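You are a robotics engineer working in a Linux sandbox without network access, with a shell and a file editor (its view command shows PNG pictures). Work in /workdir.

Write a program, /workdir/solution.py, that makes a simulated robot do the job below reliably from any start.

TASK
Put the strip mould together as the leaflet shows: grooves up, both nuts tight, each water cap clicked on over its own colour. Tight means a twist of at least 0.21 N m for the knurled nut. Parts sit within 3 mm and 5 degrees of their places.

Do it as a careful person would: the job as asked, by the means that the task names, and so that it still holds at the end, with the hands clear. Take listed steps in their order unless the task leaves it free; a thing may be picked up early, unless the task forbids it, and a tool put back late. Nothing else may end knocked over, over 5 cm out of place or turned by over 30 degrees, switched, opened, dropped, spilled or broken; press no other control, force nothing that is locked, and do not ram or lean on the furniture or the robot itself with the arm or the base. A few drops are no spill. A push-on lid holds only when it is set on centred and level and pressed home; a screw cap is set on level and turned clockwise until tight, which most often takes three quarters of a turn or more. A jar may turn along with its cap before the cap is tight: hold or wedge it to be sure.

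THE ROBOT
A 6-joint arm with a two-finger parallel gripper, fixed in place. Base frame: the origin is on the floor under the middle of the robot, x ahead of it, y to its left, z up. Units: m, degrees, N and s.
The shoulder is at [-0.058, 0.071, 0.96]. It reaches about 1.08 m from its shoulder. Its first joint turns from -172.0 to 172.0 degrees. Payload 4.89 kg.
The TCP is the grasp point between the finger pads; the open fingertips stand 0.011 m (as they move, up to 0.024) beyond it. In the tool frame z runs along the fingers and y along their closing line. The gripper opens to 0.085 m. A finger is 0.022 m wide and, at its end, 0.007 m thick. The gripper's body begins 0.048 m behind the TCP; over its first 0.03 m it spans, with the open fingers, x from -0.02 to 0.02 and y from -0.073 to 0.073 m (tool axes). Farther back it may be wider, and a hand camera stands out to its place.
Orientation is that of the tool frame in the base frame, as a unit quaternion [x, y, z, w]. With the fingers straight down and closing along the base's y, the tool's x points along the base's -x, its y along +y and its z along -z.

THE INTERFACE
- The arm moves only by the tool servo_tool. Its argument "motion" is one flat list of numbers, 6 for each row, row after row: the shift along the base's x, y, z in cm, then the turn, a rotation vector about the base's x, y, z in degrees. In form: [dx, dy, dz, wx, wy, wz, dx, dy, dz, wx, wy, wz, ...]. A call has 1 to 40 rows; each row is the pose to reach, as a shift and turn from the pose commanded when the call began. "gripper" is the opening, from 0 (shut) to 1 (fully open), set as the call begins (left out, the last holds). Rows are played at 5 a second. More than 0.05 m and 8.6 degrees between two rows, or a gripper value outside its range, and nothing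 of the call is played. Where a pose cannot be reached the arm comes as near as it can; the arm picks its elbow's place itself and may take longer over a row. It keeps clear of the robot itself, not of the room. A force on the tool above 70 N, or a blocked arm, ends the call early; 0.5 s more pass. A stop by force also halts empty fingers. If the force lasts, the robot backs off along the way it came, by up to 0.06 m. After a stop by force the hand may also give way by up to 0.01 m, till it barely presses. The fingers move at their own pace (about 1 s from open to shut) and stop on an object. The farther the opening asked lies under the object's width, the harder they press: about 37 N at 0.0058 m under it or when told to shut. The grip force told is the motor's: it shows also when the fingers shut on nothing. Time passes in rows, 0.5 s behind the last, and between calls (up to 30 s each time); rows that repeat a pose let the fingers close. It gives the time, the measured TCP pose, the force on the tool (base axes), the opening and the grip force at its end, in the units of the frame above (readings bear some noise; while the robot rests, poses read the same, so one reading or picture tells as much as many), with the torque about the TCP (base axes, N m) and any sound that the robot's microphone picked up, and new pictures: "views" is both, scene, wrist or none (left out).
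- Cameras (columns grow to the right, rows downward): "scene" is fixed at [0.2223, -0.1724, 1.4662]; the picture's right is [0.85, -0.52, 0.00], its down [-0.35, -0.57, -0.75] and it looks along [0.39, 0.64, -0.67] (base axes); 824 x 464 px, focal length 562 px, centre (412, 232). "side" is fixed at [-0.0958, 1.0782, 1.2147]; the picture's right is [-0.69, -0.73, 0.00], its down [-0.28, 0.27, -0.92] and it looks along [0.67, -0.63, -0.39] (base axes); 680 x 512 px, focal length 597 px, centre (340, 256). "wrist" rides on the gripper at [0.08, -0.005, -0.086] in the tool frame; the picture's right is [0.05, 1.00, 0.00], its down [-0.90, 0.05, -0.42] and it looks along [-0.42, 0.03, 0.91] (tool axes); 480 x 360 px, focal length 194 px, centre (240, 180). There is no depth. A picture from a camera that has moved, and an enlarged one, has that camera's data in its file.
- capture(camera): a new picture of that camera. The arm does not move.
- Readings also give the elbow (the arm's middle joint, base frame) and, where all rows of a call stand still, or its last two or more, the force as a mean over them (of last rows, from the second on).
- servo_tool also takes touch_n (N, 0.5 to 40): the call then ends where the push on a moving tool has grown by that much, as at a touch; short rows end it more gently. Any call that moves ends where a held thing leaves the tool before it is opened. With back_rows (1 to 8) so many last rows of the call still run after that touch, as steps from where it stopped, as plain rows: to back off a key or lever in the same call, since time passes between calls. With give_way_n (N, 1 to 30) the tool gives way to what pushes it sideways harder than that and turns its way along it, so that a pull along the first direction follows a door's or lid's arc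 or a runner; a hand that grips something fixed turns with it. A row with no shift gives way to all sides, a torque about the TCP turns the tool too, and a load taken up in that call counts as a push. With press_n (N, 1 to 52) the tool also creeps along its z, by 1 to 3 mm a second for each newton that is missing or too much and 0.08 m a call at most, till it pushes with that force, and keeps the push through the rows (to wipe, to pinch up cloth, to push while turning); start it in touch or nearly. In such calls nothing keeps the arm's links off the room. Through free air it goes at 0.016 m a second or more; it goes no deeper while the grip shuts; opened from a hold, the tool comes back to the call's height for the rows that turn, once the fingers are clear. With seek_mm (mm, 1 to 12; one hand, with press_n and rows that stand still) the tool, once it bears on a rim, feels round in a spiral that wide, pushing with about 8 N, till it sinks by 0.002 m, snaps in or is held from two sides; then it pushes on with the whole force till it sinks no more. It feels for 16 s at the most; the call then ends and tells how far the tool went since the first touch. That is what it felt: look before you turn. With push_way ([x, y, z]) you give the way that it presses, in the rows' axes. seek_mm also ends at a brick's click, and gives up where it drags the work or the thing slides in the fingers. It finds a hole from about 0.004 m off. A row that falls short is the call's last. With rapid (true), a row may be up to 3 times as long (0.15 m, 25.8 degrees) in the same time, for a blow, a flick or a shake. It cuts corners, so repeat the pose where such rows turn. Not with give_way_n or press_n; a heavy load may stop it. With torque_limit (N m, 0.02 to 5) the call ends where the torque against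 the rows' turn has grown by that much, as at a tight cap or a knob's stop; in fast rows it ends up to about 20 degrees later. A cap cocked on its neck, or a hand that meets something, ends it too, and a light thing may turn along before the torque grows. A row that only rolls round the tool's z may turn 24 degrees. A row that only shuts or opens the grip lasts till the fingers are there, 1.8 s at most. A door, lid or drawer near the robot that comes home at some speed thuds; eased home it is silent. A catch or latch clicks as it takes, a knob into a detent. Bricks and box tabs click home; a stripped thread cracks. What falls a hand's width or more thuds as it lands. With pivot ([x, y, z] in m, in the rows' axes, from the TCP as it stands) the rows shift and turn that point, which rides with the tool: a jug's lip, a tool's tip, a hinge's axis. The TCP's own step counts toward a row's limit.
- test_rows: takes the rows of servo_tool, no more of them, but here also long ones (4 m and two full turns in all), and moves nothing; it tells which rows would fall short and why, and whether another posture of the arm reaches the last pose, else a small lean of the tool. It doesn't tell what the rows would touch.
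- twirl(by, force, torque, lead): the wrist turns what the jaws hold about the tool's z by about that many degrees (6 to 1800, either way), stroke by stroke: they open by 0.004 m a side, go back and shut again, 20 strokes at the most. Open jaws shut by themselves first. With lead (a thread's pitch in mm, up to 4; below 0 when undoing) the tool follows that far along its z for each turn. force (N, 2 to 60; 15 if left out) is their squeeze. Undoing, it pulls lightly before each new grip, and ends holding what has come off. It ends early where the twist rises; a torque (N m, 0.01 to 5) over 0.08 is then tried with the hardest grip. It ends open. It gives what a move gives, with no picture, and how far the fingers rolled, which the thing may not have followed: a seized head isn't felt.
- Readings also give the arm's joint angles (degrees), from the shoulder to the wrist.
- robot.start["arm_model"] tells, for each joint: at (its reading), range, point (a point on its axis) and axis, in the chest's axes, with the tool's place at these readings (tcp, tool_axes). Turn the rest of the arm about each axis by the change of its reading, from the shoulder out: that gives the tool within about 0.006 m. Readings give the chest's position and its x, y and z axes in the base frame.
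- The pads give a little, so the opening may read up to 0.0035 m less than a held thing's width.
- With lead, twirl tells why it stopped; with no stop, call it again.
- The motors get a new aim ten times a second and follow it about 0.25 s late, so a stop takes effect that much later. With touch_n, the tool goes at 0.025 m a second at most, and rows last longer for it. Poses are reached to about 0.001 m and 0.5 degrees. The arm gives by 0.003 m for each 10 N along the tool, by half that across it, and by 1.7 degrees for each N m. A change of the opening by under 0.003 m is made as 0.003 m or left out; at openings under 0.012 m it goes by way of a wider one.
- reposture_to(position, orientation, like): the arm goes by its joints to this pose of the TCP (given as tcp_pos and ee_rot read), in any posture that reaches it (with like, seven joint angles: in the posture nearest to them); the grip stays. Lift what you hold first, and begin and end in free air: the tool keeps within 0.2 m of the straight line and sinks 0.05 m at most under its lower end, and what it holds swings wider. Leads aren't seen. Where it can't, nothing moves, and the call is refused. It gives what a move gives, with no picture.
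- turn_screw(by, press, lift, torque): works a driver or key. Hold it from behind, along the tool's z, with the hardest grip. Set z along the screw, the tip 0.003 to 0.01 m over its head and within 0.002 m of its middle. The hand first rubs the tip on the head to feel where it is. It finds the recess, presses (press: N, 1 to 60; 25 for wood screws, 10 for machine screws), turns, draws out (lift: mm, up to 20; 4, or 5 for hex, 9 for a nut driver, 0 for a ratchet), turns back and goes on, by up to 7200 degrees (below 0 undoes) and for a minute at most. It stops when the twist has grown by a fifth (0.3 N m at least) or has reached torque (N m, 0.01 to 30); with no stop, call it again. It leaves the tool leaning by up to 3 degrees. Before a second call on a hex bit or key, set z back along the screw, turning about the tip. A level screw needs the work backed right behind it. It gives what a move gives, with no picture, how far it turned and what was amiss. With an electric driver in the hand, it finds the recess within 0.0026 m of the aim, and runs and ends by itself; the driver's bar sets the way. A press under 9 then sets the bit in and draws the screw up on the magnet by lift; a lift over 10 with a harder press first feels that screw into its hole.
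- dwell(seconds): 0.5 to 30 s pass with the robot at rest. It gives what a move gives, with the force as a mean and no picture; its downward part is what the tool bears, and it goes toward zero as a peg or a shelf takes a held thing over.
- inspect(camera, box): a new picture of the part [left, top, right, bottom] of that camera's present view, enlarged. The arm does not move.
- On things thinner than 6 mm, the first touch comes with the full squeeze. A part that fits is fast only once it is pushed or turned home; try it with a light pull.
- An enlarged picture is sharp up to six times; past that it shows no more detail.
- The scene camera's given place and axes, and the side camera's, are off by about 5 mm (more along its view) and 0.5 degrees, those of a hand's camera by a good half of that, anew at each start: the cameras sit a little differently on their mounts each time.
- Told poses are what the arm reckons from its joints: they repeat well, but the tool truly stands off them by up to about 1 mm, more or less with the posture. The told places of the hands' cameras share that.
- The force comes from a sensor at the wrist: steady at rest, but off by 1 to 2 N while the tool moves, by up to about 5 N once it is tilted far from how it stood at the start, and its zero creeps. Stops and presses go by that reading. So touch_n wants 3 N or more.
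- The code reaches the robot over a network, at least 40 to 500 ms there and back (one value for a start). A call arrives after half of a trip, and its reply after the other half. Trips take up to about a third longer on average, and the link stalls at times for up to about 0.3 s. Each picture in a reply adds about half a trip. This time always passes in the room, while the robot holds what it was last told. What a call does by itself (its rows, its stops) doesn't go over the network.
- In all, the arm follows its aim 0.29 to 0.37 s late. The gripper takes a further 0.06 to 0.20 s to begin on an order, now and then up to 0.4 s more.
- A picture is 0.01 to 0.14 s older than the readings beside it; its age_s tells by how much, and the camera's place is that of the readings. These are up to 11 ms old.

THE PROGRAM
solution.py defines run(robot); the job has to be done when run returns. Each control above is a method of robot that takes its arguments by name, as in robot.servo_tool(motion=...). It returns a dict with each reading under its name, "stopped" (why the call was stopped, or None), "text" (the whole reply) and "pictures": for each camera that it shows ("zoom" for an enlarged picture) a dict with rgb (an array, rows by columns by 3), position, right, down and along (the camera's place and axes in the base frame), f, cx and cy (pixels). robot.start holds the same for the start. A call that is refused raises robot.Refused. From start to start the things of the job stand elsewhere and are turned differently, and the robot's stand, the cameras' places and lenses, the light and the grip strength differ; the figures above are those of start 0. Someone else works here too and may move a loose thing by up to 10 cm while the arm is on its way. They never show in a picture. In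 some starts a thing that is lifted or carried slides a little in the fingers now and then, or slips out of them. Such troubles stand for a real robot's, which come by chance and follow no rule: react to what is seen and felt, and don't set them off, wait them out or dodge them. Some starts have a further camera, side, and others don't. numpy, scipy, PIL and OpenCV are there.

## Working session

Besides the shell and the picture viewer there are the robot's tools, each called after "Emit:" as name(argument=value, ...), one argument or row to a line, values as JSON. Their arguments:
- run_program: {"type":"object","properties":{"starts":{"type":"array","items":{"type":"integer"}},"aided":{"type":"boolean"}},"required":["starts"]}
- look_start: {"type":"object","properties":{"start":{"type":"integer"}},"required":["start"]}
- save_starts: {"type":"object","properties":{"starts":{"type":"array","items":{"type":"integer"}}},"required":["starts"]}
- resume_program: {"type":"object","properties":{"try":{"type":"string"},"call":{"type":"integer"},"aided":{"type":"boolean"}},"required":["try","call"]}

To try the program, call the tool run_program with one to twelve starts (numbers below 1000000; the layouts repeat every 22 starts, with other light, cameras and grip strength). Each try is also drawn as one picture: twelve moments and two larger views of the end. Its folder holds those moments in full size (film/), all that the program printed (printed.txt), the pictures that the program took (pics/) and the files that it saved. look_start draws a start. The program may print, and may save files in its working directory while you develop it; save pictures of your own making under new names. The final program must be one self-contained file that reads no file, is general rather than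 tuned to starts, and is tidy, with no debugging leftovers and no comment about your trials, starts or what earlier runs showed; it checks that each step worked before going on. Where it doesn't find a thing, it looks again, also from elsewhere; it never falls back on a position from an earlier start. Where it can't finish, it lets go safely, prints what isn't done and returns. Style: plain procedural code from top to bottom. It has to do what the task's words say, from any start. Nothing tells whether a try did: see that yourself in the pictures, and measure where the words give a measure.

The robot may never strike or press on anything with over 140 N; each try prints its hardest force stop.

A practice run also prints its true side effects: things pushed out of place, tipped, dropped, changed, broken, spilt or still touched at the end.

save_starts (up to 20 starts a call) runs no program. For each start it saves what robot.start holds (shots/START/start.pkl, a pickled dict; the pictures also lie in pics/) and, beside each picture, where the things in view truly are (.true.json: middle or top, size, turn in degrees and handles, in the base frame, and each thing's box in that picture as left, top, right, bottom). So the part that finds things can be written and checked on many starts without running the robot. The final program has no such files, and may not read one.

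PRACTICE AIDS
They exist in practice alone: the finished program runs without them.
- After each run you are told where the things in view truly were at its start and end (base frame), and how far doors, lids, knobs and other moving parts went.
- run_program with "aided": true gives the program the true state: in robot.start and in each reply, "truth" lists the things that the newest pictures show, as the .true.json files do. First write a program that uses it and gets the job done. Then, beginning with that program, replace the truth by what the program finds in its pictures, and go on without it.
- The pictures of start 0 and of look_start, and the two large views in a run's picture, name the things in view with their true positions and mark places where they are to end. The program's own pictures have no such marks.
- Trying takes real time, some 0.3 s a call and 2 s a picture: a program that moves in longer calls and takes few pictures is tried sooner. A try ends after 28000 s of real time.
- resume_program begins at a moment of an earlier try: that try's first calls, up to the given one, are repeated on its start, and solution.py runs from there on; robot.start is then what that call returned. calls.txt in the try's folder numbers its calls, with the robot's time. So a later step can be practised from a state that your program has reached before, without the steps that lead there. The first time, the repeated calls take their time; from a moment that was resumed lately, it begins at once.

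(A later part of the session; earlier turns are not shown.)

```bash
cd /workdir && sed 's/  */ /g' runs/038_start129/dev.log | sed -n '/===== cavity insert/,$p' | grep -v -E "^ (still|view|top plate|rack|red cap|blue cap|guide|end stop|pillar|sprue|knurled|locating|runner|cavity)" | cut -c1-230 | head -130
```

```text
===== cavity insert [ 0. 20.]
 plan 6 8.287
 travel height 110.0 stops 1 1
 mv t=129 n=14 {'gripper': 0.314} p [-198.2 -79.5 90.9] err [-0.25 -0.21 0.39 -0.06 -0.14 0.06] F [-1.3 -0.2 0.9] T [ 0.04 -0.2 -0.01] w 26.8 g 0
 there cavity insert 0.535 [ 0.07 -0.2 0. 0. 0. 0.06]
 mv t=133 n=10 {'touch_n': 6} p [-199.9 -74.3 40.9] err [-0.07 0.28 0.12 -0.06 -0.14 -0. ] F [-0.8 0. -0.2] T [ 0. -0.12 -0.01] w 26.8 g 0
 mv t=134 n=1 {'gripper': 0.0} p [-199.9 -74.4 40.7] err [-0.05 0.19 -0.08 -0.06 -0.14 -0. ] F [-1.2 0. 0.7] T [ 0.03 -0.1 -0.01] w 16.7 g 39
 there cavity insert 0.537 [-0.15 -0.06 0. -0. 0. 0.04]
 grip -0.031 [ 0.1 0.18 -0.1 -0.11 -0.11 -0.03]
 mv t=136 n=2 {} p [-199.5 -74.4 45.9] err [ 0.35 0.22 -2.88 -0.14 -0.28 -0.01] F [-0.5 -0.1 -5.8] T [ 0.02 -0.09 -0.01] w 16.7 g 39
 travel height 108.326 stops 1 2
 mv t=141 n=21 {} p [-200. -74.6 108.9] err [-202.37 -94.54 30.62 0. -0. -67.72] F [-0.7 0. 0.7] T [-0.01 -0.1 -0.01] w 0.0 g 31 stopped in row 4: the held thing left the tool; the commanded pose is now the measured one
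TROUBLE the cavity insert has slipped out of the fingers
 mv t=143 n=5 {} p [-200. -74.6 108.9] err [0. 0. 0. 0. 0. 0.] F [-1. 0.3 0.3] T [-0.03 -0.15 -0.02] w 0.0 g 31
 mv t=144 n=4 {} p [-198.7 -77.5 138.7] err [ 0.24 -0.09 -0.04 0. 0. 0. ] F [-0.6 0.2 0. ] T [-0.03 -0.09 -0.03] w 0.0 g 31
 travel height 150.0 stops 1 1
 mv t=147 n=8 {} p [-187.1 -102.9 200.2] err [-0.21 0.35 0.25 0. 0. 0. ] F [-0.7 0.3 0.2] T [-0.05 -0.13 -0.01] w 0.0 g 31
 mv t=148 n=4 {'gripper': 1.0} p [-170.3 -114. 280. ] err [-0.04 0.11 0.05 0.3 0.2 0. ] F [-1.2 -0.3 0.6] T [ 0.06 -0.19 -0.01] w 85.1 g 0
 mv t=152 n=15 {} p [330.8 29.1 279.8] err [ 1.11 -0.62 -0.15 -0.24 0.1 0.03] F [-0.1 0.3 0.6] T [-0.05 -0.05 -0.01] w 85.1 g 0
 mv t=156 n=6 {} p [ 329.4 -170.4 279.4] err [-0.28 -0.09 -0.55 0.22 0.24 0.03] F [-0.6 -0.1 0.1] T [ 0. -0.1 -0.01] w 85.1 g 0
 mv t=160 n=7 {} p [ 109.5 -170.6 280.1] err [-0.21 -0.25 0.15 -0.22 -0.13 -0.08] F [-0.3 -0.1 0.1] T [ 0.07 -0.06 0. ] w 85.1 g 0
 mv t=164 n=7 {} p [-110.2 -170.7 279.7] err [ 0.06 -0.29 -0.25 0.01 -0.23 -0.31] F [-0.6 -0.2 -0.7] T [ 0.04 -0.09 0.01] w 85.1 g 0
 mv t=167 n=4 {} p [-204.5 -231.1 279.6] err [-0.53 -0.23 -0.35 0.13 -0.22 -0.2 ] F [ 0.1 0.4 -0.3] T [-0.02 -0.01 0.01] w 85.1 g 0
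 mv t=171 n=5 {} p [-133.9 -108.2 279.8] err [ 0.04 0.28 -0.15 0.01 -0.11 -0.31] F [-1. -0.4 0. ] T [ 0.07 -0.14 0. ] w 85.1 g 0
 mv t=174 n=5 {} p [ 0.3 -30.6 279.6] err [ 0.66 -0.22 -0.35 0.01 -0.11 -0.31] F [-0.4 0.3 -0.2] T [-0.02 -0.08 -0.01] w 85.1 g 0
 follow base 0.617 [-0.26 0.48 0. 0. 0. 0.02]
 lump cavity insert 0.874 0.653 [-182.2 -64.7 8.1] [ 0. -1. 0.01] False
 lump cavity insert 0.532 0.12 [-185.3 -52.7 41.3] [-0.43 0.05 -0.9 ] False
 lump cavity insert 0.509 0.301 [-180.3 -66.5 38.5] [-0.31 0.95 -0.08] False
 lump cavity insert 0.159 0.017 [81.4 -8.5 23.4] [-0.11 0.37 -0.92] True
 lump cavity insert 0.2 0.41 [-200.9 -77.3 8.4] [ 0. -1. 0.] False
 travel height 150.0 stops 1 1
 mv t=213 n=33 {'gripper': 1.0} p [-154.1 -49.2 107.9] err [ 0.26 0.09 -0.13 -0.03 -0.23 -0.13] F [-1. -0.6 0.2] T [ 0.11 -0.16 -0.02] w 85.1 g 0
 travel height 110.0 stops 1 1
 mv t=219 n=19 {'gripper': 1.0} p [-158.9 -83. 107.8] err [-0.29 0.33 -0.23 0.06 -0.1 -0.08] F [-0.7 -0.2 0.1] T [ 0.05 -0.1 0. ] w 85.1 g 0
 travel height 110.0 stops 1 1
 mv t=225 n=21 {'gripper': 1.0} p [-185.3 -92.1 108.1] err [-0.09 0.43 0.07 -0.06 -0.1 0.21] F [-1.6 0.3 -0.6] T [-0.02 -0.23 -0.01] w 85.1 g 0
 STRAY cavity insert 0.874 0.545 [-182.1 -64.7 7.9] [-0. 1. 0.01] False
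 STOCK lacking {} [('cavity insert', np.float64(0.0))]
===== cavity insert [ 0. 20.]
 bring cavity insert awkward_grips False 40.103 None 4 -155.384 [-171. -60.] [-194. -103.] [-0. 1. 0.] [1. 0. 0.]
 mv t=248 n=1 {'gripper': 0.382} p [-185.3 -92.1 108.1] err [-0.08 0.4 0.07 -0.05 -0.09 0.19] F [-1.4 0.4 -0.5] T [-0.04 -0.19 0. ] w 32.5 g 0
 travel height 110.0 stops 1 1
 mv t=257 n=40 {'gripper': 0.382} p [-153.4 -136.4 79.6] err [-0.58 0.21 -0.08 -0.02 0.04 -0.02] F [-1.3 0.9 0.6] T [-0.1 -0.19 -0.07] w 32.5 g 0
 mv t=258 n=2 {'gripper': 0.382} p [-153.4 -136.5 64.8] err [-0.57 0.11 0.25 -0.02 0.04 -0.02] F [-2.1 0.8 1.1] T [-0.15 -0.31 -0.12] w 32.5 g 0
 there cavity insert 0.49 [-0.3 0.21 0. -0. 0. -0.25]
 mv t=262 n=11 {'touch_n': 6} p [-165.6 -106.3 26.3] err [-0.03 0.35 -0. -0.02 0.04 0.23] F [-2.2 1.2 0.5] T [-0.1 -0.29 -0.14] w 32.5 g 0
 mv t=263 n=1 {'gripper': 0.0} p [-165.6 -106.3 26.5] err [-0.03 0.35 0.2 -0.01 -0. 0.34] F [-2.3 1. 0.7] T [-0.26 -0.42 -0.18] w 23.2 g 39
 there cavity insert 0.53 [-0.37 0.55 0. 0. -0. -0.02]
 grip 0.718 [ 0.07 -0.14 0.31 -0.23 0.01 0.27]
 mv t=265 n=2 {} p [-165.4 -106.2 32. ] err [ 0.16 0.45 -2.32 -0.59 -0.22 0.17] F [-2.3 1.4 -5.1] T [-0.49 -0.45 -0.14] w 23.2 g 39
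 travel height 188.12 stops 1 1
 mv t=273 n=33 {} p [-173. -109.4 173.7] err [-0.28 -0.07 -0.37 0.08 -0.08 -0.04] F [-2.7 1.6 -5.4] T [-0.25 -0.4 -0.06] w 23.2 g 39
 load cavity insert 0.542 [ 0.25 0.45 -0. -0. 0.08 -0.33] 0.644 [ 0.29 0.31 -4.88 -0.63 -0.32 -0.73]
 mv t=275 n=1 {} p [-175.6 -106.4 168.4] err [-0.35 -0.24 0.2 0.16 -0.14 -0.17] F [-3. 1.2 -5.1] T [-0.24 -0.44 -0.12] w 23.2 g 39
 mv t=278 n=9 {'touch_n': 5} p [-174.5 -106.5 147.2] err [ 0.77 -0.31 4.5 0.3 -0.07 -0.15] F [-2.7 2. -1.9] T [-0.25 -0.38 -0.08] w 23.2 g 39 stopped in row 9: the force on the tool changed by as much as was asked; the commanded p
 mv t=279 n=1 {'gripper': 0.391} p [-174.5 -106.5 147.2] err [ 0.77 -0.31 0. 0.3 -0.07 -0.15] F [-2.6 1.6 0.1] T [-0.2 -0.35 -0.06] w 33.6 g 0
 mv t=281 n=5 {} p [-153.5 -132.3 176. ] err [-0.61 0. -0.3 -0.05 -0.05 -0.23] F [-2.8 1.5 0.8] T [-0.16 -0.34 -0.08] w 33.6 g 0
 bring cavity insert awkward_grips False 40.0 None 4 -97.123 [-194. -103.] [-185. -95.] [1. 0. 0.] [0. 0. 1.]
 travel height 230.0 stops 1 1
 mv t=287 n=24 {'gripper': 0.314} p [-149.2 -63.4 152.3] err [ 0.1 -0.02 0.06 0.03 -0.08 -0.03] F [-0.8 0.7 -1.3] T [-0.17 0. 0.15] w 26.8 g 0
 there cavity insert 0.262 [-0.04 2.8 0. 0. -0. 0.57]
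TROUBLE the cavity insert is not where it was
 mv t=290 n=5 {} p [-149.2 -63.4 152.4] err [ 0.1 -0.02 0.16 0.03 -0.08 -0.03] F [-1. 0.7 -1.1] T [-0.17 -0.05 0.17] w 26.8 g 0
 mv t=291 n=4 {} p [-134.2 -50.3 175. ] err [ 0.7 0.25 -0.23 0.07 0.03 -0.07] F [-1.4 0.2 -2.1] T [-0.2 -0.02 0.16] w 26.8 g 0
 travel height 150.0 stops 1 1
 mv t=294 n=9 {} p [-128.7 -86. 199.7] err [-0.01 -0.25 -0.25 0.03 -0.07 -0.03] F [-0.6 0.5 -1.5] T [-0.16 0.02 0.14] w 26.8 g 0
 mv t=296 n=4 {'gripper': 1.0} p [-128.8 -86. 279.8] err [-0.11 -0.25 -0.15 0.15 -0.05 -0.17] F [-0.4 0.3 -1.8] T [-0.14 0.06 0.08] w 85.1 g 0
 mv t=300 n=19 {} p [330.1 30.2 280. ] err [-0. 0.26 0.05 -0.13 0.34 0.03] F [-1.1 -0.7 0.7] T [ 0.13 -0.16 0. ] w 85.1 g 0
 mv t=304 n=7 {} p [ 330.4 -170.4 279.6] err [ 0.25 -0.33 -0.35 -0.01 0.23 0.03] F [-0.2 0.4 0.2] T [-0.03 -0.04 0. ] w 85.1 g 0
 mv t=308 n=7 {} p [ 109.5 -170.9 279.9] err [-0.65 -0.8 -0.05 0.22 0.24 0.15] F [-0.8 -0.1 0.1] T [ 0.02 -0.12 0. ] w 85.1 g 0
 mv t=312 n=7 {} p [-110.2 -170.2 280. ] err [-0.27 -0.13 0.05 0.01 -0.23 0.26] F [-0.7 0.4 0.6] T [-0.05 -0.12 0.01] w 85.1 g 0
 mv t=316 n=4 {} p [-203.6 -230.7 279.8] err [ 0.06 -0.16 -0.15 0.11 0.12 -0.2 ] F [-1.1 0.6 1. ] T [-0.07 -0.16 0. ] w 85.1 g 0
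 mv t=319 n=5 {} p [-133.7 -107.5 279.6] err [-0.1 0.67 -0.35 -0.01 0.11 -0.2 ] F [-0.6 -0.3 -0.2] T [ 0.07 -0.09 0. ] w 85.1 g 0
 mv t=323 n=5 {} p [ 0.5 -30.1 280.3] err [ 0.33 -0.05 0.35 -0.01 0.11 0.26] F [-1.2 -0.5 1. ] T [ 0.1 -0.18 0. ] w 85.1 g 0
 follow base 0.645 [-0.16 0.04 0. 0. 0. -0.01]
 lump cavity insert 0.777 0.521 [-186.2 -92.5 101.4] [ 1. -0. 0.] False
 lump cavity insert 0.524 0.522 [-186.2 -92.5 101.4] [ 1. -0. -0.] False
 lump cavity insert 0.402 0.083 [-193.6 -63.6 114.8] [-0.68 0.73 -0.01] True
 lump cavity insert 0.292 0.253 [-212.1 -10.4 8.4] [-0. 1. 0.] False
 lump cavity insert 0.2 0.522 [-186.2 -92.5 101.4] [1. 0. 0.] False
 travel height 150.0 stops 1 1
 mv t=361 n=28 {'gripper': 1.0} p [-150.3 -87.1 201.1] err [-0.14 0.19 -0.28 0.14 -0.22 -0.21] F [-0.4 0.8 0.4] T [-0.07 -0.06 0. ] w 85.1 g 0
 travel height 170.0 stops 1 1
 mv t=366 n=15 {'gripper': 1.0} p [-163.1 -111.2 201.5] err [-0.44 -0.08 0.12 -0.14 -0.21 0.18] F [-0.8 0.4 0. ] T [-0.05 -0.12 -0.02] w 85.1 g 0
 travel height 160.0 stops 1 1
 mv t=370 n=16 {'gripper': 1.0} p [-176.9 -172.2 231.2] err [ 0.1 -0.23 -0.18 -0.04 0.34 -0. ] F [-1.5 0.2 0.2] T [-0.03 -0.23 0.01] w 85.1 g 0
 STRAY cavity insert 0.777 0.479 [-185.9 -92.6 101.4] [ 1. -0. 0.] True
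 STOCK lacking {} [('cavity insert', np.float64(0.0))]
===== cavity insert [ 0. 20.]
 bring cavity insert awkward_grips True 0.0 None 4 -83.577 [-177. -85.] [-179. -85.] [ 1. -0. 0.] [1. 0. 0.]
 mv t=393 n=1 {'gripper': 0.314} p [-177. -172.1 231.3] err [-0.02 -0.13 -0.07 -0.04 0.32 -0. ] F [-1.5 0.3 0.4] T [-0.03 -0.26 0.01] w 26.8 g 0
TROUBLE there is no clear way
 mv t=400 n=5 {} p [-177. -172.1 231.3] err [-0.02 -0.12 -0.07 -0.04 0.31 -0. ] F [-1.6 0.3 0.3] T [-0.05 -0.22 0. ] w 26.8 g 0
 mv t=401 n=4 {} p [-177.3 -172. 261. ] err [-0.36 0.04 -0.36 -0.03 0.29 -0. ] F [-1. 0.2 0.1] T [-0. -0.14 -0.01] w 26.8 g 0
 travel height 150.0 stops 1 1
 mv t=404 n=13 {} p [-177.2 -172.1 199.7] err [-0.22 -0.15 -0.25 -0.03 0.28 0. ] F [-0. 0.9 0.1] T [-0.11 0.01 -0.01] w 26.8 g 0
 mv t=406 n=4 {'gripper': 1.0} p [-177. -172.2 280.2] err [-0. -0.22 0.25 0.25 -0.16 -0. ] F [-0.8 -0.1 0.3] T [ 0.02 -0.13 0. ] w 85.1 g 0
 mv t=410 n=15 {} p [330.5 30. 279.5] err [ 0.34 -0.1 -0.45 0.12 -0.11 0.03] F [-0.7 0.4 0.2] T [-0.04 -0.09 0. ] w 85.1 g 0
 mv t=414 n=6 {} p [ 329.8 -170.5 280.3] err [-0.32 -0.59 0.35 -0.11 -0.12 0.03] F [-1.2 0.7 0.9] T [-0.06 -0.18 -0.01] w 85.1 g 0
 mv t=418 n=7 {} p [ 110. -169.8 279.2] err [-0.14 0.06 -0.75 -0.34 -0.02 -0.08] F [-0.9 1. 0.6] T [-0.11 -0.15 0. ] w 85.1 g 0
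 mv t=421 n=7 {} p [-109.6 -170.8 279.4] err [ 0.22 -0.87 -0.55 -0. 0. -0.08] F [-0.8 -0.3 -0.1] T [ 0.06 -0.12 -0.01] w 85.1 g 0
 mv t=426 n=4 {} p [-203.2 -228.9 280. ] err [ 0.38 1.49 0.05 -0.01 0.11 -0.08] F [-0.7 0.4 0.2] T [-0.04 -0.09 -0.01] w 85.1 g 0
 mv t=430 n=5 {} p [-133.3 -108.5 280.2] err [ 0.24 -0.5 0.25 -0.01 0.11 -0.08] F [-1. 0.9 -0.3] T [-0.09 -0.15 -0.01] w 85.1 g 0
 mv t=434 n=5 {} p [ -0.1 -30. 280.5] err [-0.26 -0.12 0.55 -0.01 0.11 -0.08] F [-0.4 0.6 0.3] T [-0.08 -0.08 0.01] w 85.1 g 0
 follow base 0.636 [ 0.25 -0.13 0. 0. 0. 0.02]
 lump cavity insert 0.769 0.585 [-186. -92.7 101.4] [-1. 0. -0.] False
 lump cavity insert 0.502 0.336 [-185.9 -88.8 101.4] [-1. -0. -0.] False
 lump cavity insert 0.393 0.02 [-192.4 -60.3 115.4] [-0.65 -0. -0.76] True
 lump cavity insert 0.393 0.186 [-206.7 -20.1 74.5] [ 0.5 0.01 -0.87] False
 lump cavity insert 0.2 0.585 [-186. -92.7 101.4] [ 1. 0. -0.] False
 travel height 150.0 stops 1 1
 mv t=472 n=28 {'gripper': 1.0} p [-151.1 -87.2 201. ] err [-1.11 0.29 -0.38 0.16 0.04 -0.05] F [-0.9 0.5 0. ] T [-0.04 -0.12 -0.01] w 85.1 g 0
 travel height 170.0 stops 1 1
 mv t=476 n=15 {'gripper': 1.0} p [-163. -111.6 201.5] err [-0.47 -0.28 0.12 0.21 -0.14 0.03] F [-0.5 0.7 -0.1] T [-0.08 -0.09 -0.04] w 85.1 g 0
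 travel height 160.0 stops 1 1
 mv t=481 n=16 {'gripper': 1.0} p [-177.1 -172.3 231.3] err [-0.17 -0.16 -0.08 0.01 -0.11 0.23] F [-0.8 -0.3 0.3] T [ 0.07 -0.12 0. ] w 85.1 g 0
 STRAY cavity insert 0.769 0.516 [-186.3 -92.6 101.4] [-1. 0. 0.] True
 STOCK lacking {} [('cavity insert', np.float64(0.0))]
===== cavity insert [ 0. 20.]
 bring cavity insert awkward_grips True 0.0 None 4 97.101 [-177. -85.] [-179. -85.] [-1. 0. 0.] [-1. -0. 0.]
 mv t=505 n=1 {'gripper': 0.314} p [-177.1 -172.2 231.3] err [-0.17 -0.05 -0.08 0.01 -0.11 0.22] F [-0.8 -0.3 0.2] T [ 0.08 -0.09 0. ] w 26.4 g 0
TROUBLE there is no clear way
 mv t=510 n=5 {} p [-177.1 -172.2 231.3] err [-0.16 -0.05 -0.07 0.01 -0.1 0.21] F [-0.9 -0.3 0.2] T [ 0.07 -0.13 0. ] w 26.4 g 0
 mv t=512 n=4 {} p [-177.2 -172.4 260.8] err [-0.22 -0.25 -0.57 0.01 -0.1 0.2 ] F [-0.9 -0. -0.3] T [ 0.02 -0.11 0. ] w 26.4 g 0
 travel height 150.0 stops 1 1
 mv t=515 n=13 {} p [-177.4 -172.1 200. ] err [-0.44 0.03 0.05 0.01 -0.09 0.19] F [-1.1 0.4 -0.2] T [-0.01 -0.13 0. ] w 26.4 g 0
 mv t=517 n=4 {'gripper': 1.0} p [-177.4 -172.2 279.8] err [-0.41 -0.07 -0.15 0.12 -0.07 0.18] F [-0.6 0.6 0.1] T [-0.06 -0.06 -0.03] w 85.1 g 0
 mv t=521 n=15 {} p [330. 29.3 279.9] err [-0.02 -0.44 -0.05 0.23 0.01 -0.08] F [-1.4 0.3 0.3] T [-0.03 -0.2 -0.01] w 85.1 g 0
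 mv t=525 n=6 {} p [ 330.5 -170.2 279.5] err [ 0.5 0.11 -0.45 0.23 0.01 -0.08] F [-1.2 0.5 0.1] T [-0.03 -0.17 -0.01] w 85.1 g 0
```

```bash
cd /workdir && sed 's/  */ /g' runs/038_start129/dev.log | grep -v -E "^ (still|view|top plate|rack|red cap|blue cap|guide|end stop|pillar|sprue|knurled|locating|runner|cavity)" | cut -c1-260 | tail -16; echo; sed 's/  */ /g' runs/038_start130/dev.log | sed -n '/===== knurled nut/,/fingers met/p' | grep -v -E "^ (still|view|top plate|rack|red cap|blue cap|guide|end stop|pillar|sprue|knurled|locating|runner|cavity|travel)" | cut -c1-330 | grep -v "w 85.1" | head -90
```

```text
 travel height 170.0 stops 1 1
 mv t=588 n=15 {'gripper': 1.0} p [-162.3 -110.3 201. ] err [ 0.31 0.92 -0.38 -0.1 -0.06 0.03] F [-0.6 0.1 -0.4] T [ 0.03 -0.09 -0.01] w 85.1 g 0
 travel height 160.0 stops 1 1
 mv t=593 n=16 {'gripper': 1.0} p [-176.8 -171.7 231.4] err [ 0.19 0.29 0.02 0.01 -0.11 0. ] F [-0.5 0.6 0. ] T [-0.03 -0.06 0. ] w 85.1 g 0
 STRAY cavity insert 0.774 0.519 [-186.2 -92.5 101.4] [-1. -0. -0.] True
 STOCK lacking {} [('cavity insert', np.float64(-0.0))]
===== cavity insert [ 0. 20.]
 bring cavity insert awkward_grips True 0.0 None 4 6.666 [-177. -85.] [-179. -85.] [-1. -0. -0.] [-1. 0. 0.]
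 mv t=616 n=1 {'gripper': 0.382} p [-176.8 -171.7 231.2] err [ 0.18 0.27 -0.18 0.01 -0.11 0. ] F [-0.5 0.5 -0.1] T [-0.01 -0.07 0. ] w 32.9 g 0
 travel height 170.0 stops 1 1
 mv t=619 n=13 {'gripper': 0.382} p [-185.8 -92.5 161.8] err [ 0.39 -0.02 -0.49 -0.15 0.06 0.1 ] F [-0.8 0.4 0.6] T [-0.04 -0.12 0.01] w 32.9 g 0
 there cavity insert 0.499 [ 0.35 -0.03 0. 0. 0. -0.1 ]
 mv t=622 n=10 {'touch_n': 6} p [-185.7 -92.3 155.3] err [ 0.13 0.21 43.01 -0.15 0.06 0.19] F [-0.9 -0. 1.2] T [ 0.02 -0.14 -0.02] w 32.9 g 0 stopped in row 4: the force on the tool changed by as much as was asked; the commanded pose now lies on the row's line
TROUBLE the fingers met something
 mv t=624 n=5 {} p [-185.8 -92.2 155.3] err [ 0.3 0.29 0. -0.14 0.06 0.11] F [-0.9 0.2 0.9] T [-0.01 -0.12 0. ] w 32.9 g 0
 mv t=625 n=4 {} p [-177.5 -98. 184.9] err [ 0.3 0.07 -0.4 -0.14 0.05 0.1 ] F [-1.4 0.3 -0.2] T [-0.01 -0.22 -0.05] w 32.9 g 0

===== knurled nut [-65. 0.]
 plan 0 12.903
 mv t=741 n=12 {'gripper': 0.478} p [ -51.9 -210.2 77.1] err [-0.32 -0.02 -0.42 -0.11 -0.03 0.05] F [-0.8 0.4 -0.5] T [-0.08 -0.13 0.02] w 40.7 g 0
 there knurled nut 0.532 [ 0.17 -0.07 0. 0. 0. 0. ]
 mv t=745 n=10 {'touch_n': 6} p [ -51.8 -210.7 27.5] err [-0.39 -0.45 -0.02 -0.11 -0.03 0.05] F [-0.8 -0. -0.1] T [-0.03 -0.09 0. ] w 40.7 g 0
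 mv t=746 n=1 {'gripper': 0.0} p [ -51.8 -210.6 27.8] err [-0.39 -0.35 0.28 -0.11 -0.03 0.05] F [-0.7 -0. 0.1] T [ 0.01 -0.09 0.01] w 31.1 g 22
 there knurled nut 0.44 [0.19 0.18 0. 0. 0. 0. ]
 grip 0.436 [-0.23 -0.25 0.27 0. 0. 0. ]
 mv t=749 n=2 {} p [ -51.8 -210.6 35.1] err [-0.37 -0.34 -0.44 -0.11 -0.03 0.05] F [-0.5 0.4 -1.1] T [-0.09 -0.05 0.02] w 31.1 g 22
 mv t=752 n=14 {} p [-65. -0.3 97.3] err [-0.18 0.02 -0.61 0.22 0.06 0.15] F [-1. 0.5 -1. ] T [-0.04 -0.11 0. ] w 31.1 g 22
 load knurled nut 0.485 [-0.21 0.28 0.01 -0. 0.06 0. ] 0.613 [-0.3 0.28 0.57 -0. 1.46 -0. ]
 base 0.683 [-0.42 -0. -0.01 0. 0. 0. ]
 mv t=757 n=1 {} p [-63.9 -1.5 90.1] err [ 0.1 -0.42 -0.72 0.01 -0.15 0.15] F [-0.7 0.3 -1. ] T [-0.08 -0.08 0.04] w 31.1 g 22
 mv t=760 n=11 {'touch_n': 10} p [-64.2 -0.6 79.2] err [-0.2 0.48 9.03 0.2 0.02 0.04] F [-1.3 1.4 -2. ] T [-0.01 -0.08 0. ] w 31.1 g 21 stopped in row 10: the force on the tool changed by as much as was asked; the commanded pose now lies on the row's line, as far along as the tool got
 LOWERED knurled nut (0, 0) [-0.2 0.48 7.03 0.2 0.02 0.04] 7.034
 mv t=827 n=1 {} p [-65.1 -0.4 74. ] err [0. 0. 0. 0. 0. 0.] F [-0.2 0.8 -0.3] T [-0.16 -0.03 0.01] w 47.7 g 0 fingers rolled: 1060.0 strokes: 7
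 mv t=828 n=2 {} p [-63.8 -0.5 75.4] err [ 0.4 0.1 0.32 0.25 -0.26 0.15] F [-0.8 1. -0.3] T [-0.16 -0.11 0. ] w 47.7 g 0
 mv t=894 n=1 {} p [-64.6 0.5 72.6] err [0. 0. 0. 0. 0. 0.] F [-0.8 0.5 0.1] T [-0.11 -0.11 -0.01] w 45.9 g 0 fingers rolled: 900.0 strokes: 6
 mv t=895 n=2 {} p [-64.3 0. 72.9] err [-0.1 0.6 0.73 0.2 -0.16 -0.04] F [-1. 0.6 0. ] T [-0.14 -0.14 0.02] w 45.9 g 0
 mv t=933 n=1 {} p [-64.3 0.2 72.5] err [0. 0. 0. 0. 0. 0.] F [-0.5 0.8 -0.1] T [-0.17 -0.05 0.01] w 45.9 g 0 fingers rolled: 304.0 strokes: 4 stopped: the twist at the wrist rose to the torque asked for
 mv t=935 n=5 {} p [-64.4 -0.1 117.2] err [ 0.12 -0.12 -0.3 0. 0. 0. ] F [-0.8 0.3 -0.3] T [-0.07 -0.09 0. ] w 45.9 g 0
 seated knurled nut 0.511 [0. 0. 0. 0. 0. 0.]
 mv t=940 n=15 {'gripper': 1.0} p [ -0.6 -39.5 150.2] err [-0.58 0.48 0.2 -0.11 -0. 0.36] F [-0.7 0.4 -0.2] T [-0.14 -0.1 0.02] w 84.7 g 0
 seated guide bush 0.653 [0. 0. 0. 0. 0. 0.]
 seated guide bush 0.675 [1. 0. 0. 0. 0. 0.]
 seated locating ring 0.678 [0.5 1. 0. 0. 0. 0. ]
 seated knurled nut 0.479 [0.5 0.5 0. 0. 0. 0. ]
 seated sprue bush 0.754 [0.5 0.5 0. 0. 0. 0. ]
===== knurled nut [65. 0.]
 plan 0 12.888
 mv t=946 n=1 {'gripper': 0.478} p [ -0.6 -39.5 150.2] err [-0.29 0.24 0.1 -0.06 -0. 0.18] F [-0.7 0.5 -0.1] T [-0.11 -0.09 0.03] w 40.7 g 0
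 mv t=950 n=16 {'gripper': 0.478} p [292. -69. 77.2] err [-0.73 -0.43 -0.32 -0.11 0.01 -0.14] F [-0.3 0.6 -0.2] T [-0.11 -0.03 0.02] w 40.7 g 0
 there knurled nut 0.46 [0.47 0.45 0. 0. 0. 0. ]
 mv t=954 n=10 {'touch_n': 6} p [293. -68. 27.7] err [-0.1 0.12 0.18 -0.11 0.01 -0.14] F [-0.7 0.5 -0.1] T [-0.1 -0.1 0.02] w 40.7 g 0
 mv t=955 n=1 {'gripper': 0.0} p [293. -68. 27.8] err [-0.1 0.12 0.28 -0.11 0.01 -0.14] F [-0.7 0.6 0.3] T [-0.14 -0.06 0.03] w 31.1 g 22
 there knurled nut 0.426 [ 0.19 -0.02 0. 0. 0. 0. ]
 grip 0.43 [ 0.01 -0.19 0.28 0. 0. 0. ]
 mv t=958 n=2 {} p [292.9 -68. 36. ] err [-0.18 0.1 0.42 -0.09 0.01 -0.12] F [-0.6 -0. -0.9] T [-0.04 -0.05 0. ] w 31.1 g 22
 mv t=962 n=17 {} p [64.7 0.1 97.9] err [ 0.16 0.1 -0.01 0.33 0.16 -0.05] F [-0.5 0.9 -0.8] T [-0.08 -0.05 0.02] w 31.1 g 22
 load knurled nut 0.486 [ 0.13 -0. 0.02 0. 0.06 0. ] 0.64 [-0.1 -0.02 0.71 0. 1.41 0. ]
 base 0.56 [ 0.48 0.08 -0.01 0. 0. 0.02]
 mv t=967 n=1 {} p [64.7 -1.4 91.4] err [-0.01 -0.63 0.44 0.12 -0.17 -0.08] F [-0.8 0.6 -0.6] T [-0.1 -0.09 0.02] w 31.1 g 22
 mv t=970 n=11 {'touch_n': 10} p [64.7 -0.3 79.6] err [-0.01 0.47 9.29 0.12 -0.17 -0.08] F [-0.6 1.5 -1.2] T [-0.05 -0.01 0.02] w 31.1 g 22 stopped in row 10: the force on the tool changed by as much as was asked; the commanded pose now lies on the row's line, as far along as the tool got
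 LOWERED knurled nut (0, 0) [-0.01 0.47 7.29 0.12 -0.17 -0.08] 7.288
 mv t=1036 n=1 {} p [64.9 -0.6 76.4] err [0. 0. 0. 0. 0. 0.] F [-0.6 0.5 -0.2] T [-0.17 -0.07 -0.01] w 47.7 g 0 fingers rolled: 1050.0 strokes: 7
 mv t=1038 n=2 {} p [65.1 -0.2 75.5] err [ 0.4 0.1 -0.02 0.04 -0.11 0.28] F [-0. 0.2 0.2] T [-0.05 -0. -0.02] w 47.7 g 0
 mv t=1103 n=1 {} p [64.7 0.2 73.4] err [0. 0. 0. 0. 0. 0.] F [-0.7 0.2 0.2] T [-0.04 -0.07 0. ] w 47.7 g 0 fingers rolled: 900.0 strokes: 6
 mv t=1105 n=2 {} p [64.8 0.1 72.3] err [ 0.1 0.4 -0.01 -0.11 -0.04 -0.35] F [-0.7 -0. 0.1] T [-0.04 -0.08 -0.01] w 47.7 g 0
 mv t=1143 n=1 {} p [64.3 0.2 71.8] err [0. 0. 0. 0. 0. 0.] F [-0.3 0.5 0.2] T [-0.11 -0.04 0. ] w 48.1 g 0 fingers rolled: 304.0 strokes: 4 stopped: the twist at the wrist rose to the torque asked for
 mv t=1145 n=5 {} p [ 64.3 0.1 117.1] err [ 0. -0.1 0.3 0. 0. 0. ] F [-0.5 0.1 -0.4] T [-0.06 -0.05 -0.01] w 48.1 g 0
 seated knurled nut 0.504 [0. 0. 0. 0. 0. 0.]
 mv t=1150 n=16 {'gripper': 1.0} p [ -0.1 -40.3 150. ] err [-0.07 -0.3 0. 0.23 0. -0.12] F [-0.6 0.5 -0.2] T [-0.1 -0.07 0.01] w 84.7 g 0
 seated guide bush 0.671 [-1. -0. 0. 0. 0. 0.]
 seated guide bush 0.645 [ 0. -0.5 0. 0. 0. 0. ]
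 seated locating ring 0.674 [-0. 0.5 0. 0. 0. 0. ]
 seated knurled nut 0.414 [0. 0. 0. 0. 0. 0.]
 seated knurled nut 0.493 [-0.5 0.5 0. 0. 0. 0. ]
 seated sprue bush 0.755 [-0.5 -0. 0. 0. 0. 0. ]
===== blue cap [-115. -58.]
 plan 0 14.685
 mv t=1157 n=1 {'gripper': 0.313} p [ -0.1 -40.3 150. ] err [-0.04 -0.15 0. 0.11 0. -0.06] F [-0.6 0.4 -0.3] T [-0.13 -0.05 0.01] w 26.3 g 0
 mv t=1162 n=16 {'gripper': 0.313} p [ 217.6 -246.7 77.6] err [ 0.04 0.4 -0.7 -0.23 -0.11 -0.2 ] F [-0.6 -0.2 -0.2] T [ 0. -0.08 0.02] w 26.3 g 0
 there blue cap 0.658 [ 0.39 -0.02 0. 0. 0. 0. ]
 mv t=1165 n=10 {'touch_n': 6} p [ 217.8 -246.8 28.3] err [-0.16 0.33 -0. -0.23 -0.11 -0.2 ] F [-0.4 0.6 -0.2] T [-0.12 -0.05 0.01] w 26.3 g 0
 mv t=1167 n=1 {'gripper': 0.0} p [ 217.8 -246.7 28.3] err [-0.16 0.43 -0. -0.23 -0.11 -0.2 ] F [-0.5 0.6 0.1] T [-0.1 -0.05 0.01] w 16.3 g 21
 there blue cap 0.625 [0.13 0.13 0. 0. 0. 0. ]
 grip -0.326 [ 0.18 -0.11 -0. 0. 0. 0. ]
 mv t=1169 n=2 {} p [ 217.9 -246.8 36. ] err [-0.03 0.24 -0.3 -0.18 -0.09 -0.16] F [-0.6 0.4 -0.3] T [-0.08 -0.06 0. ] w 16.3 g 22
 mv t=1173 n=16 {} p [-115.3 -57.8 74.6] err [-0.39 0.33 -0.14 -0.02 0.11 0.15] F [-1. 0.3 0.3] T [-0.02 -0.04 -0.02] w 16.3 g 22
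 load blue cap 0.624 [-0.03 -0.39 -0. -0. 0.03 -0. ] 0.655 [ 0.17 -0.4 -0.13 -0. 0.45 -0. ]
 base 0.479 [-0.27 -0.31 -0.06 0. 0. -0.14]
 mv t=1178 n=1 {} p [-115.3 -58.2 63.1] err [-0.01 0.11 -0.02 -0.03 -0.01 0.29] F [-0.5 0.2 0. ] T [-0.05 -0.06 0. ] w 16.3 g 22
 mv t=1181 n=9 {'touch_n': 10} p [-115.3 -58.1 48.4] err [-0.01 0.21 2.8 0.07 0.12 0.29] F [-0.1 -1. 6.6] T [-0.02 -0.07 0. ] w 16.3 g 22
 LOWERED blue cap (0, 0) [-0.01 0.21 0.8 0.07 0.12 0.29] 0.8
 mv t=1183 n=1 {'gripper': 0.286} p [-115.2 -58.1 48.4] err [ 0.09 0.21 2.8 -0.04 0.11 0.29] F [-0.5 -0.1 0.6] T [-0.01 -0.04 0.02] w 24.8 g 0
 mv t=1187 n=4 {} p [-115.2 -58. 81. ] err [ 0.07 0.3 0.09 -0.04 0.09 0.26] F [-0.5 -0. -0.1] T [-0.04 -0.05 0.02] w 24.8 g 0
 mv t=1188 n=4 {'gripper': 0.0} p [-115.2 -58. 84. ] err [-0.43 0.31 -0.01 -0.02 0.11 0.29] F [-0.5 0.2 -0.2] T [-0.04 -0.07 0. ] w 0.0 g 18
 mv t=1192 n=13 {'touch_n': 10} p [-114.9 -58.5 63.1] err [-0.13 -0.19 5.09 -0.02 0.11 0.29] F [-0.8 0.1 1.3] T [-0.06 -0.09 0.02] w 0.0 g 13 stopped in row 13: the force on the tool changed by as much as was asked; the commanded pose now lies on the row's line, as far along as the tool got
 mv t=1194 n=3 {} p [-115. -58.4 62.9] err [-0.22 -0.1 3.3 -0.02 0.11 0.29] F [ 0.2 -1.5 7.9] T [-0.1 -0.09 0.02] w 0.0 g 12
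 mv t=1196 n=3 {} p [-115. -58.4 62.8] err [-0.22 -0.1 6.7 0.1 0.13 0.29] F [ 1.2 -3.1 14.1] T [-0.18 -0.11 0.02] w 0.0 g 12
 mv t=1197 n=3 {} p [-115. -58.4 62.6] err [-0.22 -0.1 10. 0.1 0.13 0.29] F [ 2.2 -4.7 20.4] T [-0.21 -0.15 0.02] w 0.0 g 12
 mv t=1199 n=3 {} p [-114.8 -58.5 61.5] err [-0.02 -0.19 12.4 0.1 0.13 0.29] F [ 3.5 -7. 27.3] T [-0.23 -0.22 0.01] w 0.0 g 12 heard: snap
 PRESSED blue cap 27.29 -0.514 True
 mv t=1201 n=5 {} p [-114.8 -58.7 73.4] err [-0.03 -0.39 -0.61 -0.02 0.11 0.29] F [-0.5 0.4 -0.7] T [-0.08 -0.06 0.01] w 0.0 g 18
 mv t=1203 n=5 {} p [-114.8 -58.8 118.7] err [-0.03 -0.46 -0.26 -0.01 0.1 0.27] F [-0.8 0.3 -0.3] T [-0.05 -0.11 0.01] w 0.0 g 18
 seated blue cap 0.6 [0. 0. 0. 0. 0. 0.]
===== red cap [-57. -58.]
 plan 0 14.73
 mv t=1210 n=19 {'gripper': 0.313} p [357. 22.2 78.1] err [ 0.46 -0.16 -0.2 -0.23 0.03 0.08] F [-0.5 0.2 0.2] T [-0.06 -0.05 0.02] w 26.6 g 0
 there red cap 0.677 [0.42 0.45 0. 0. 0. 0. ]
```

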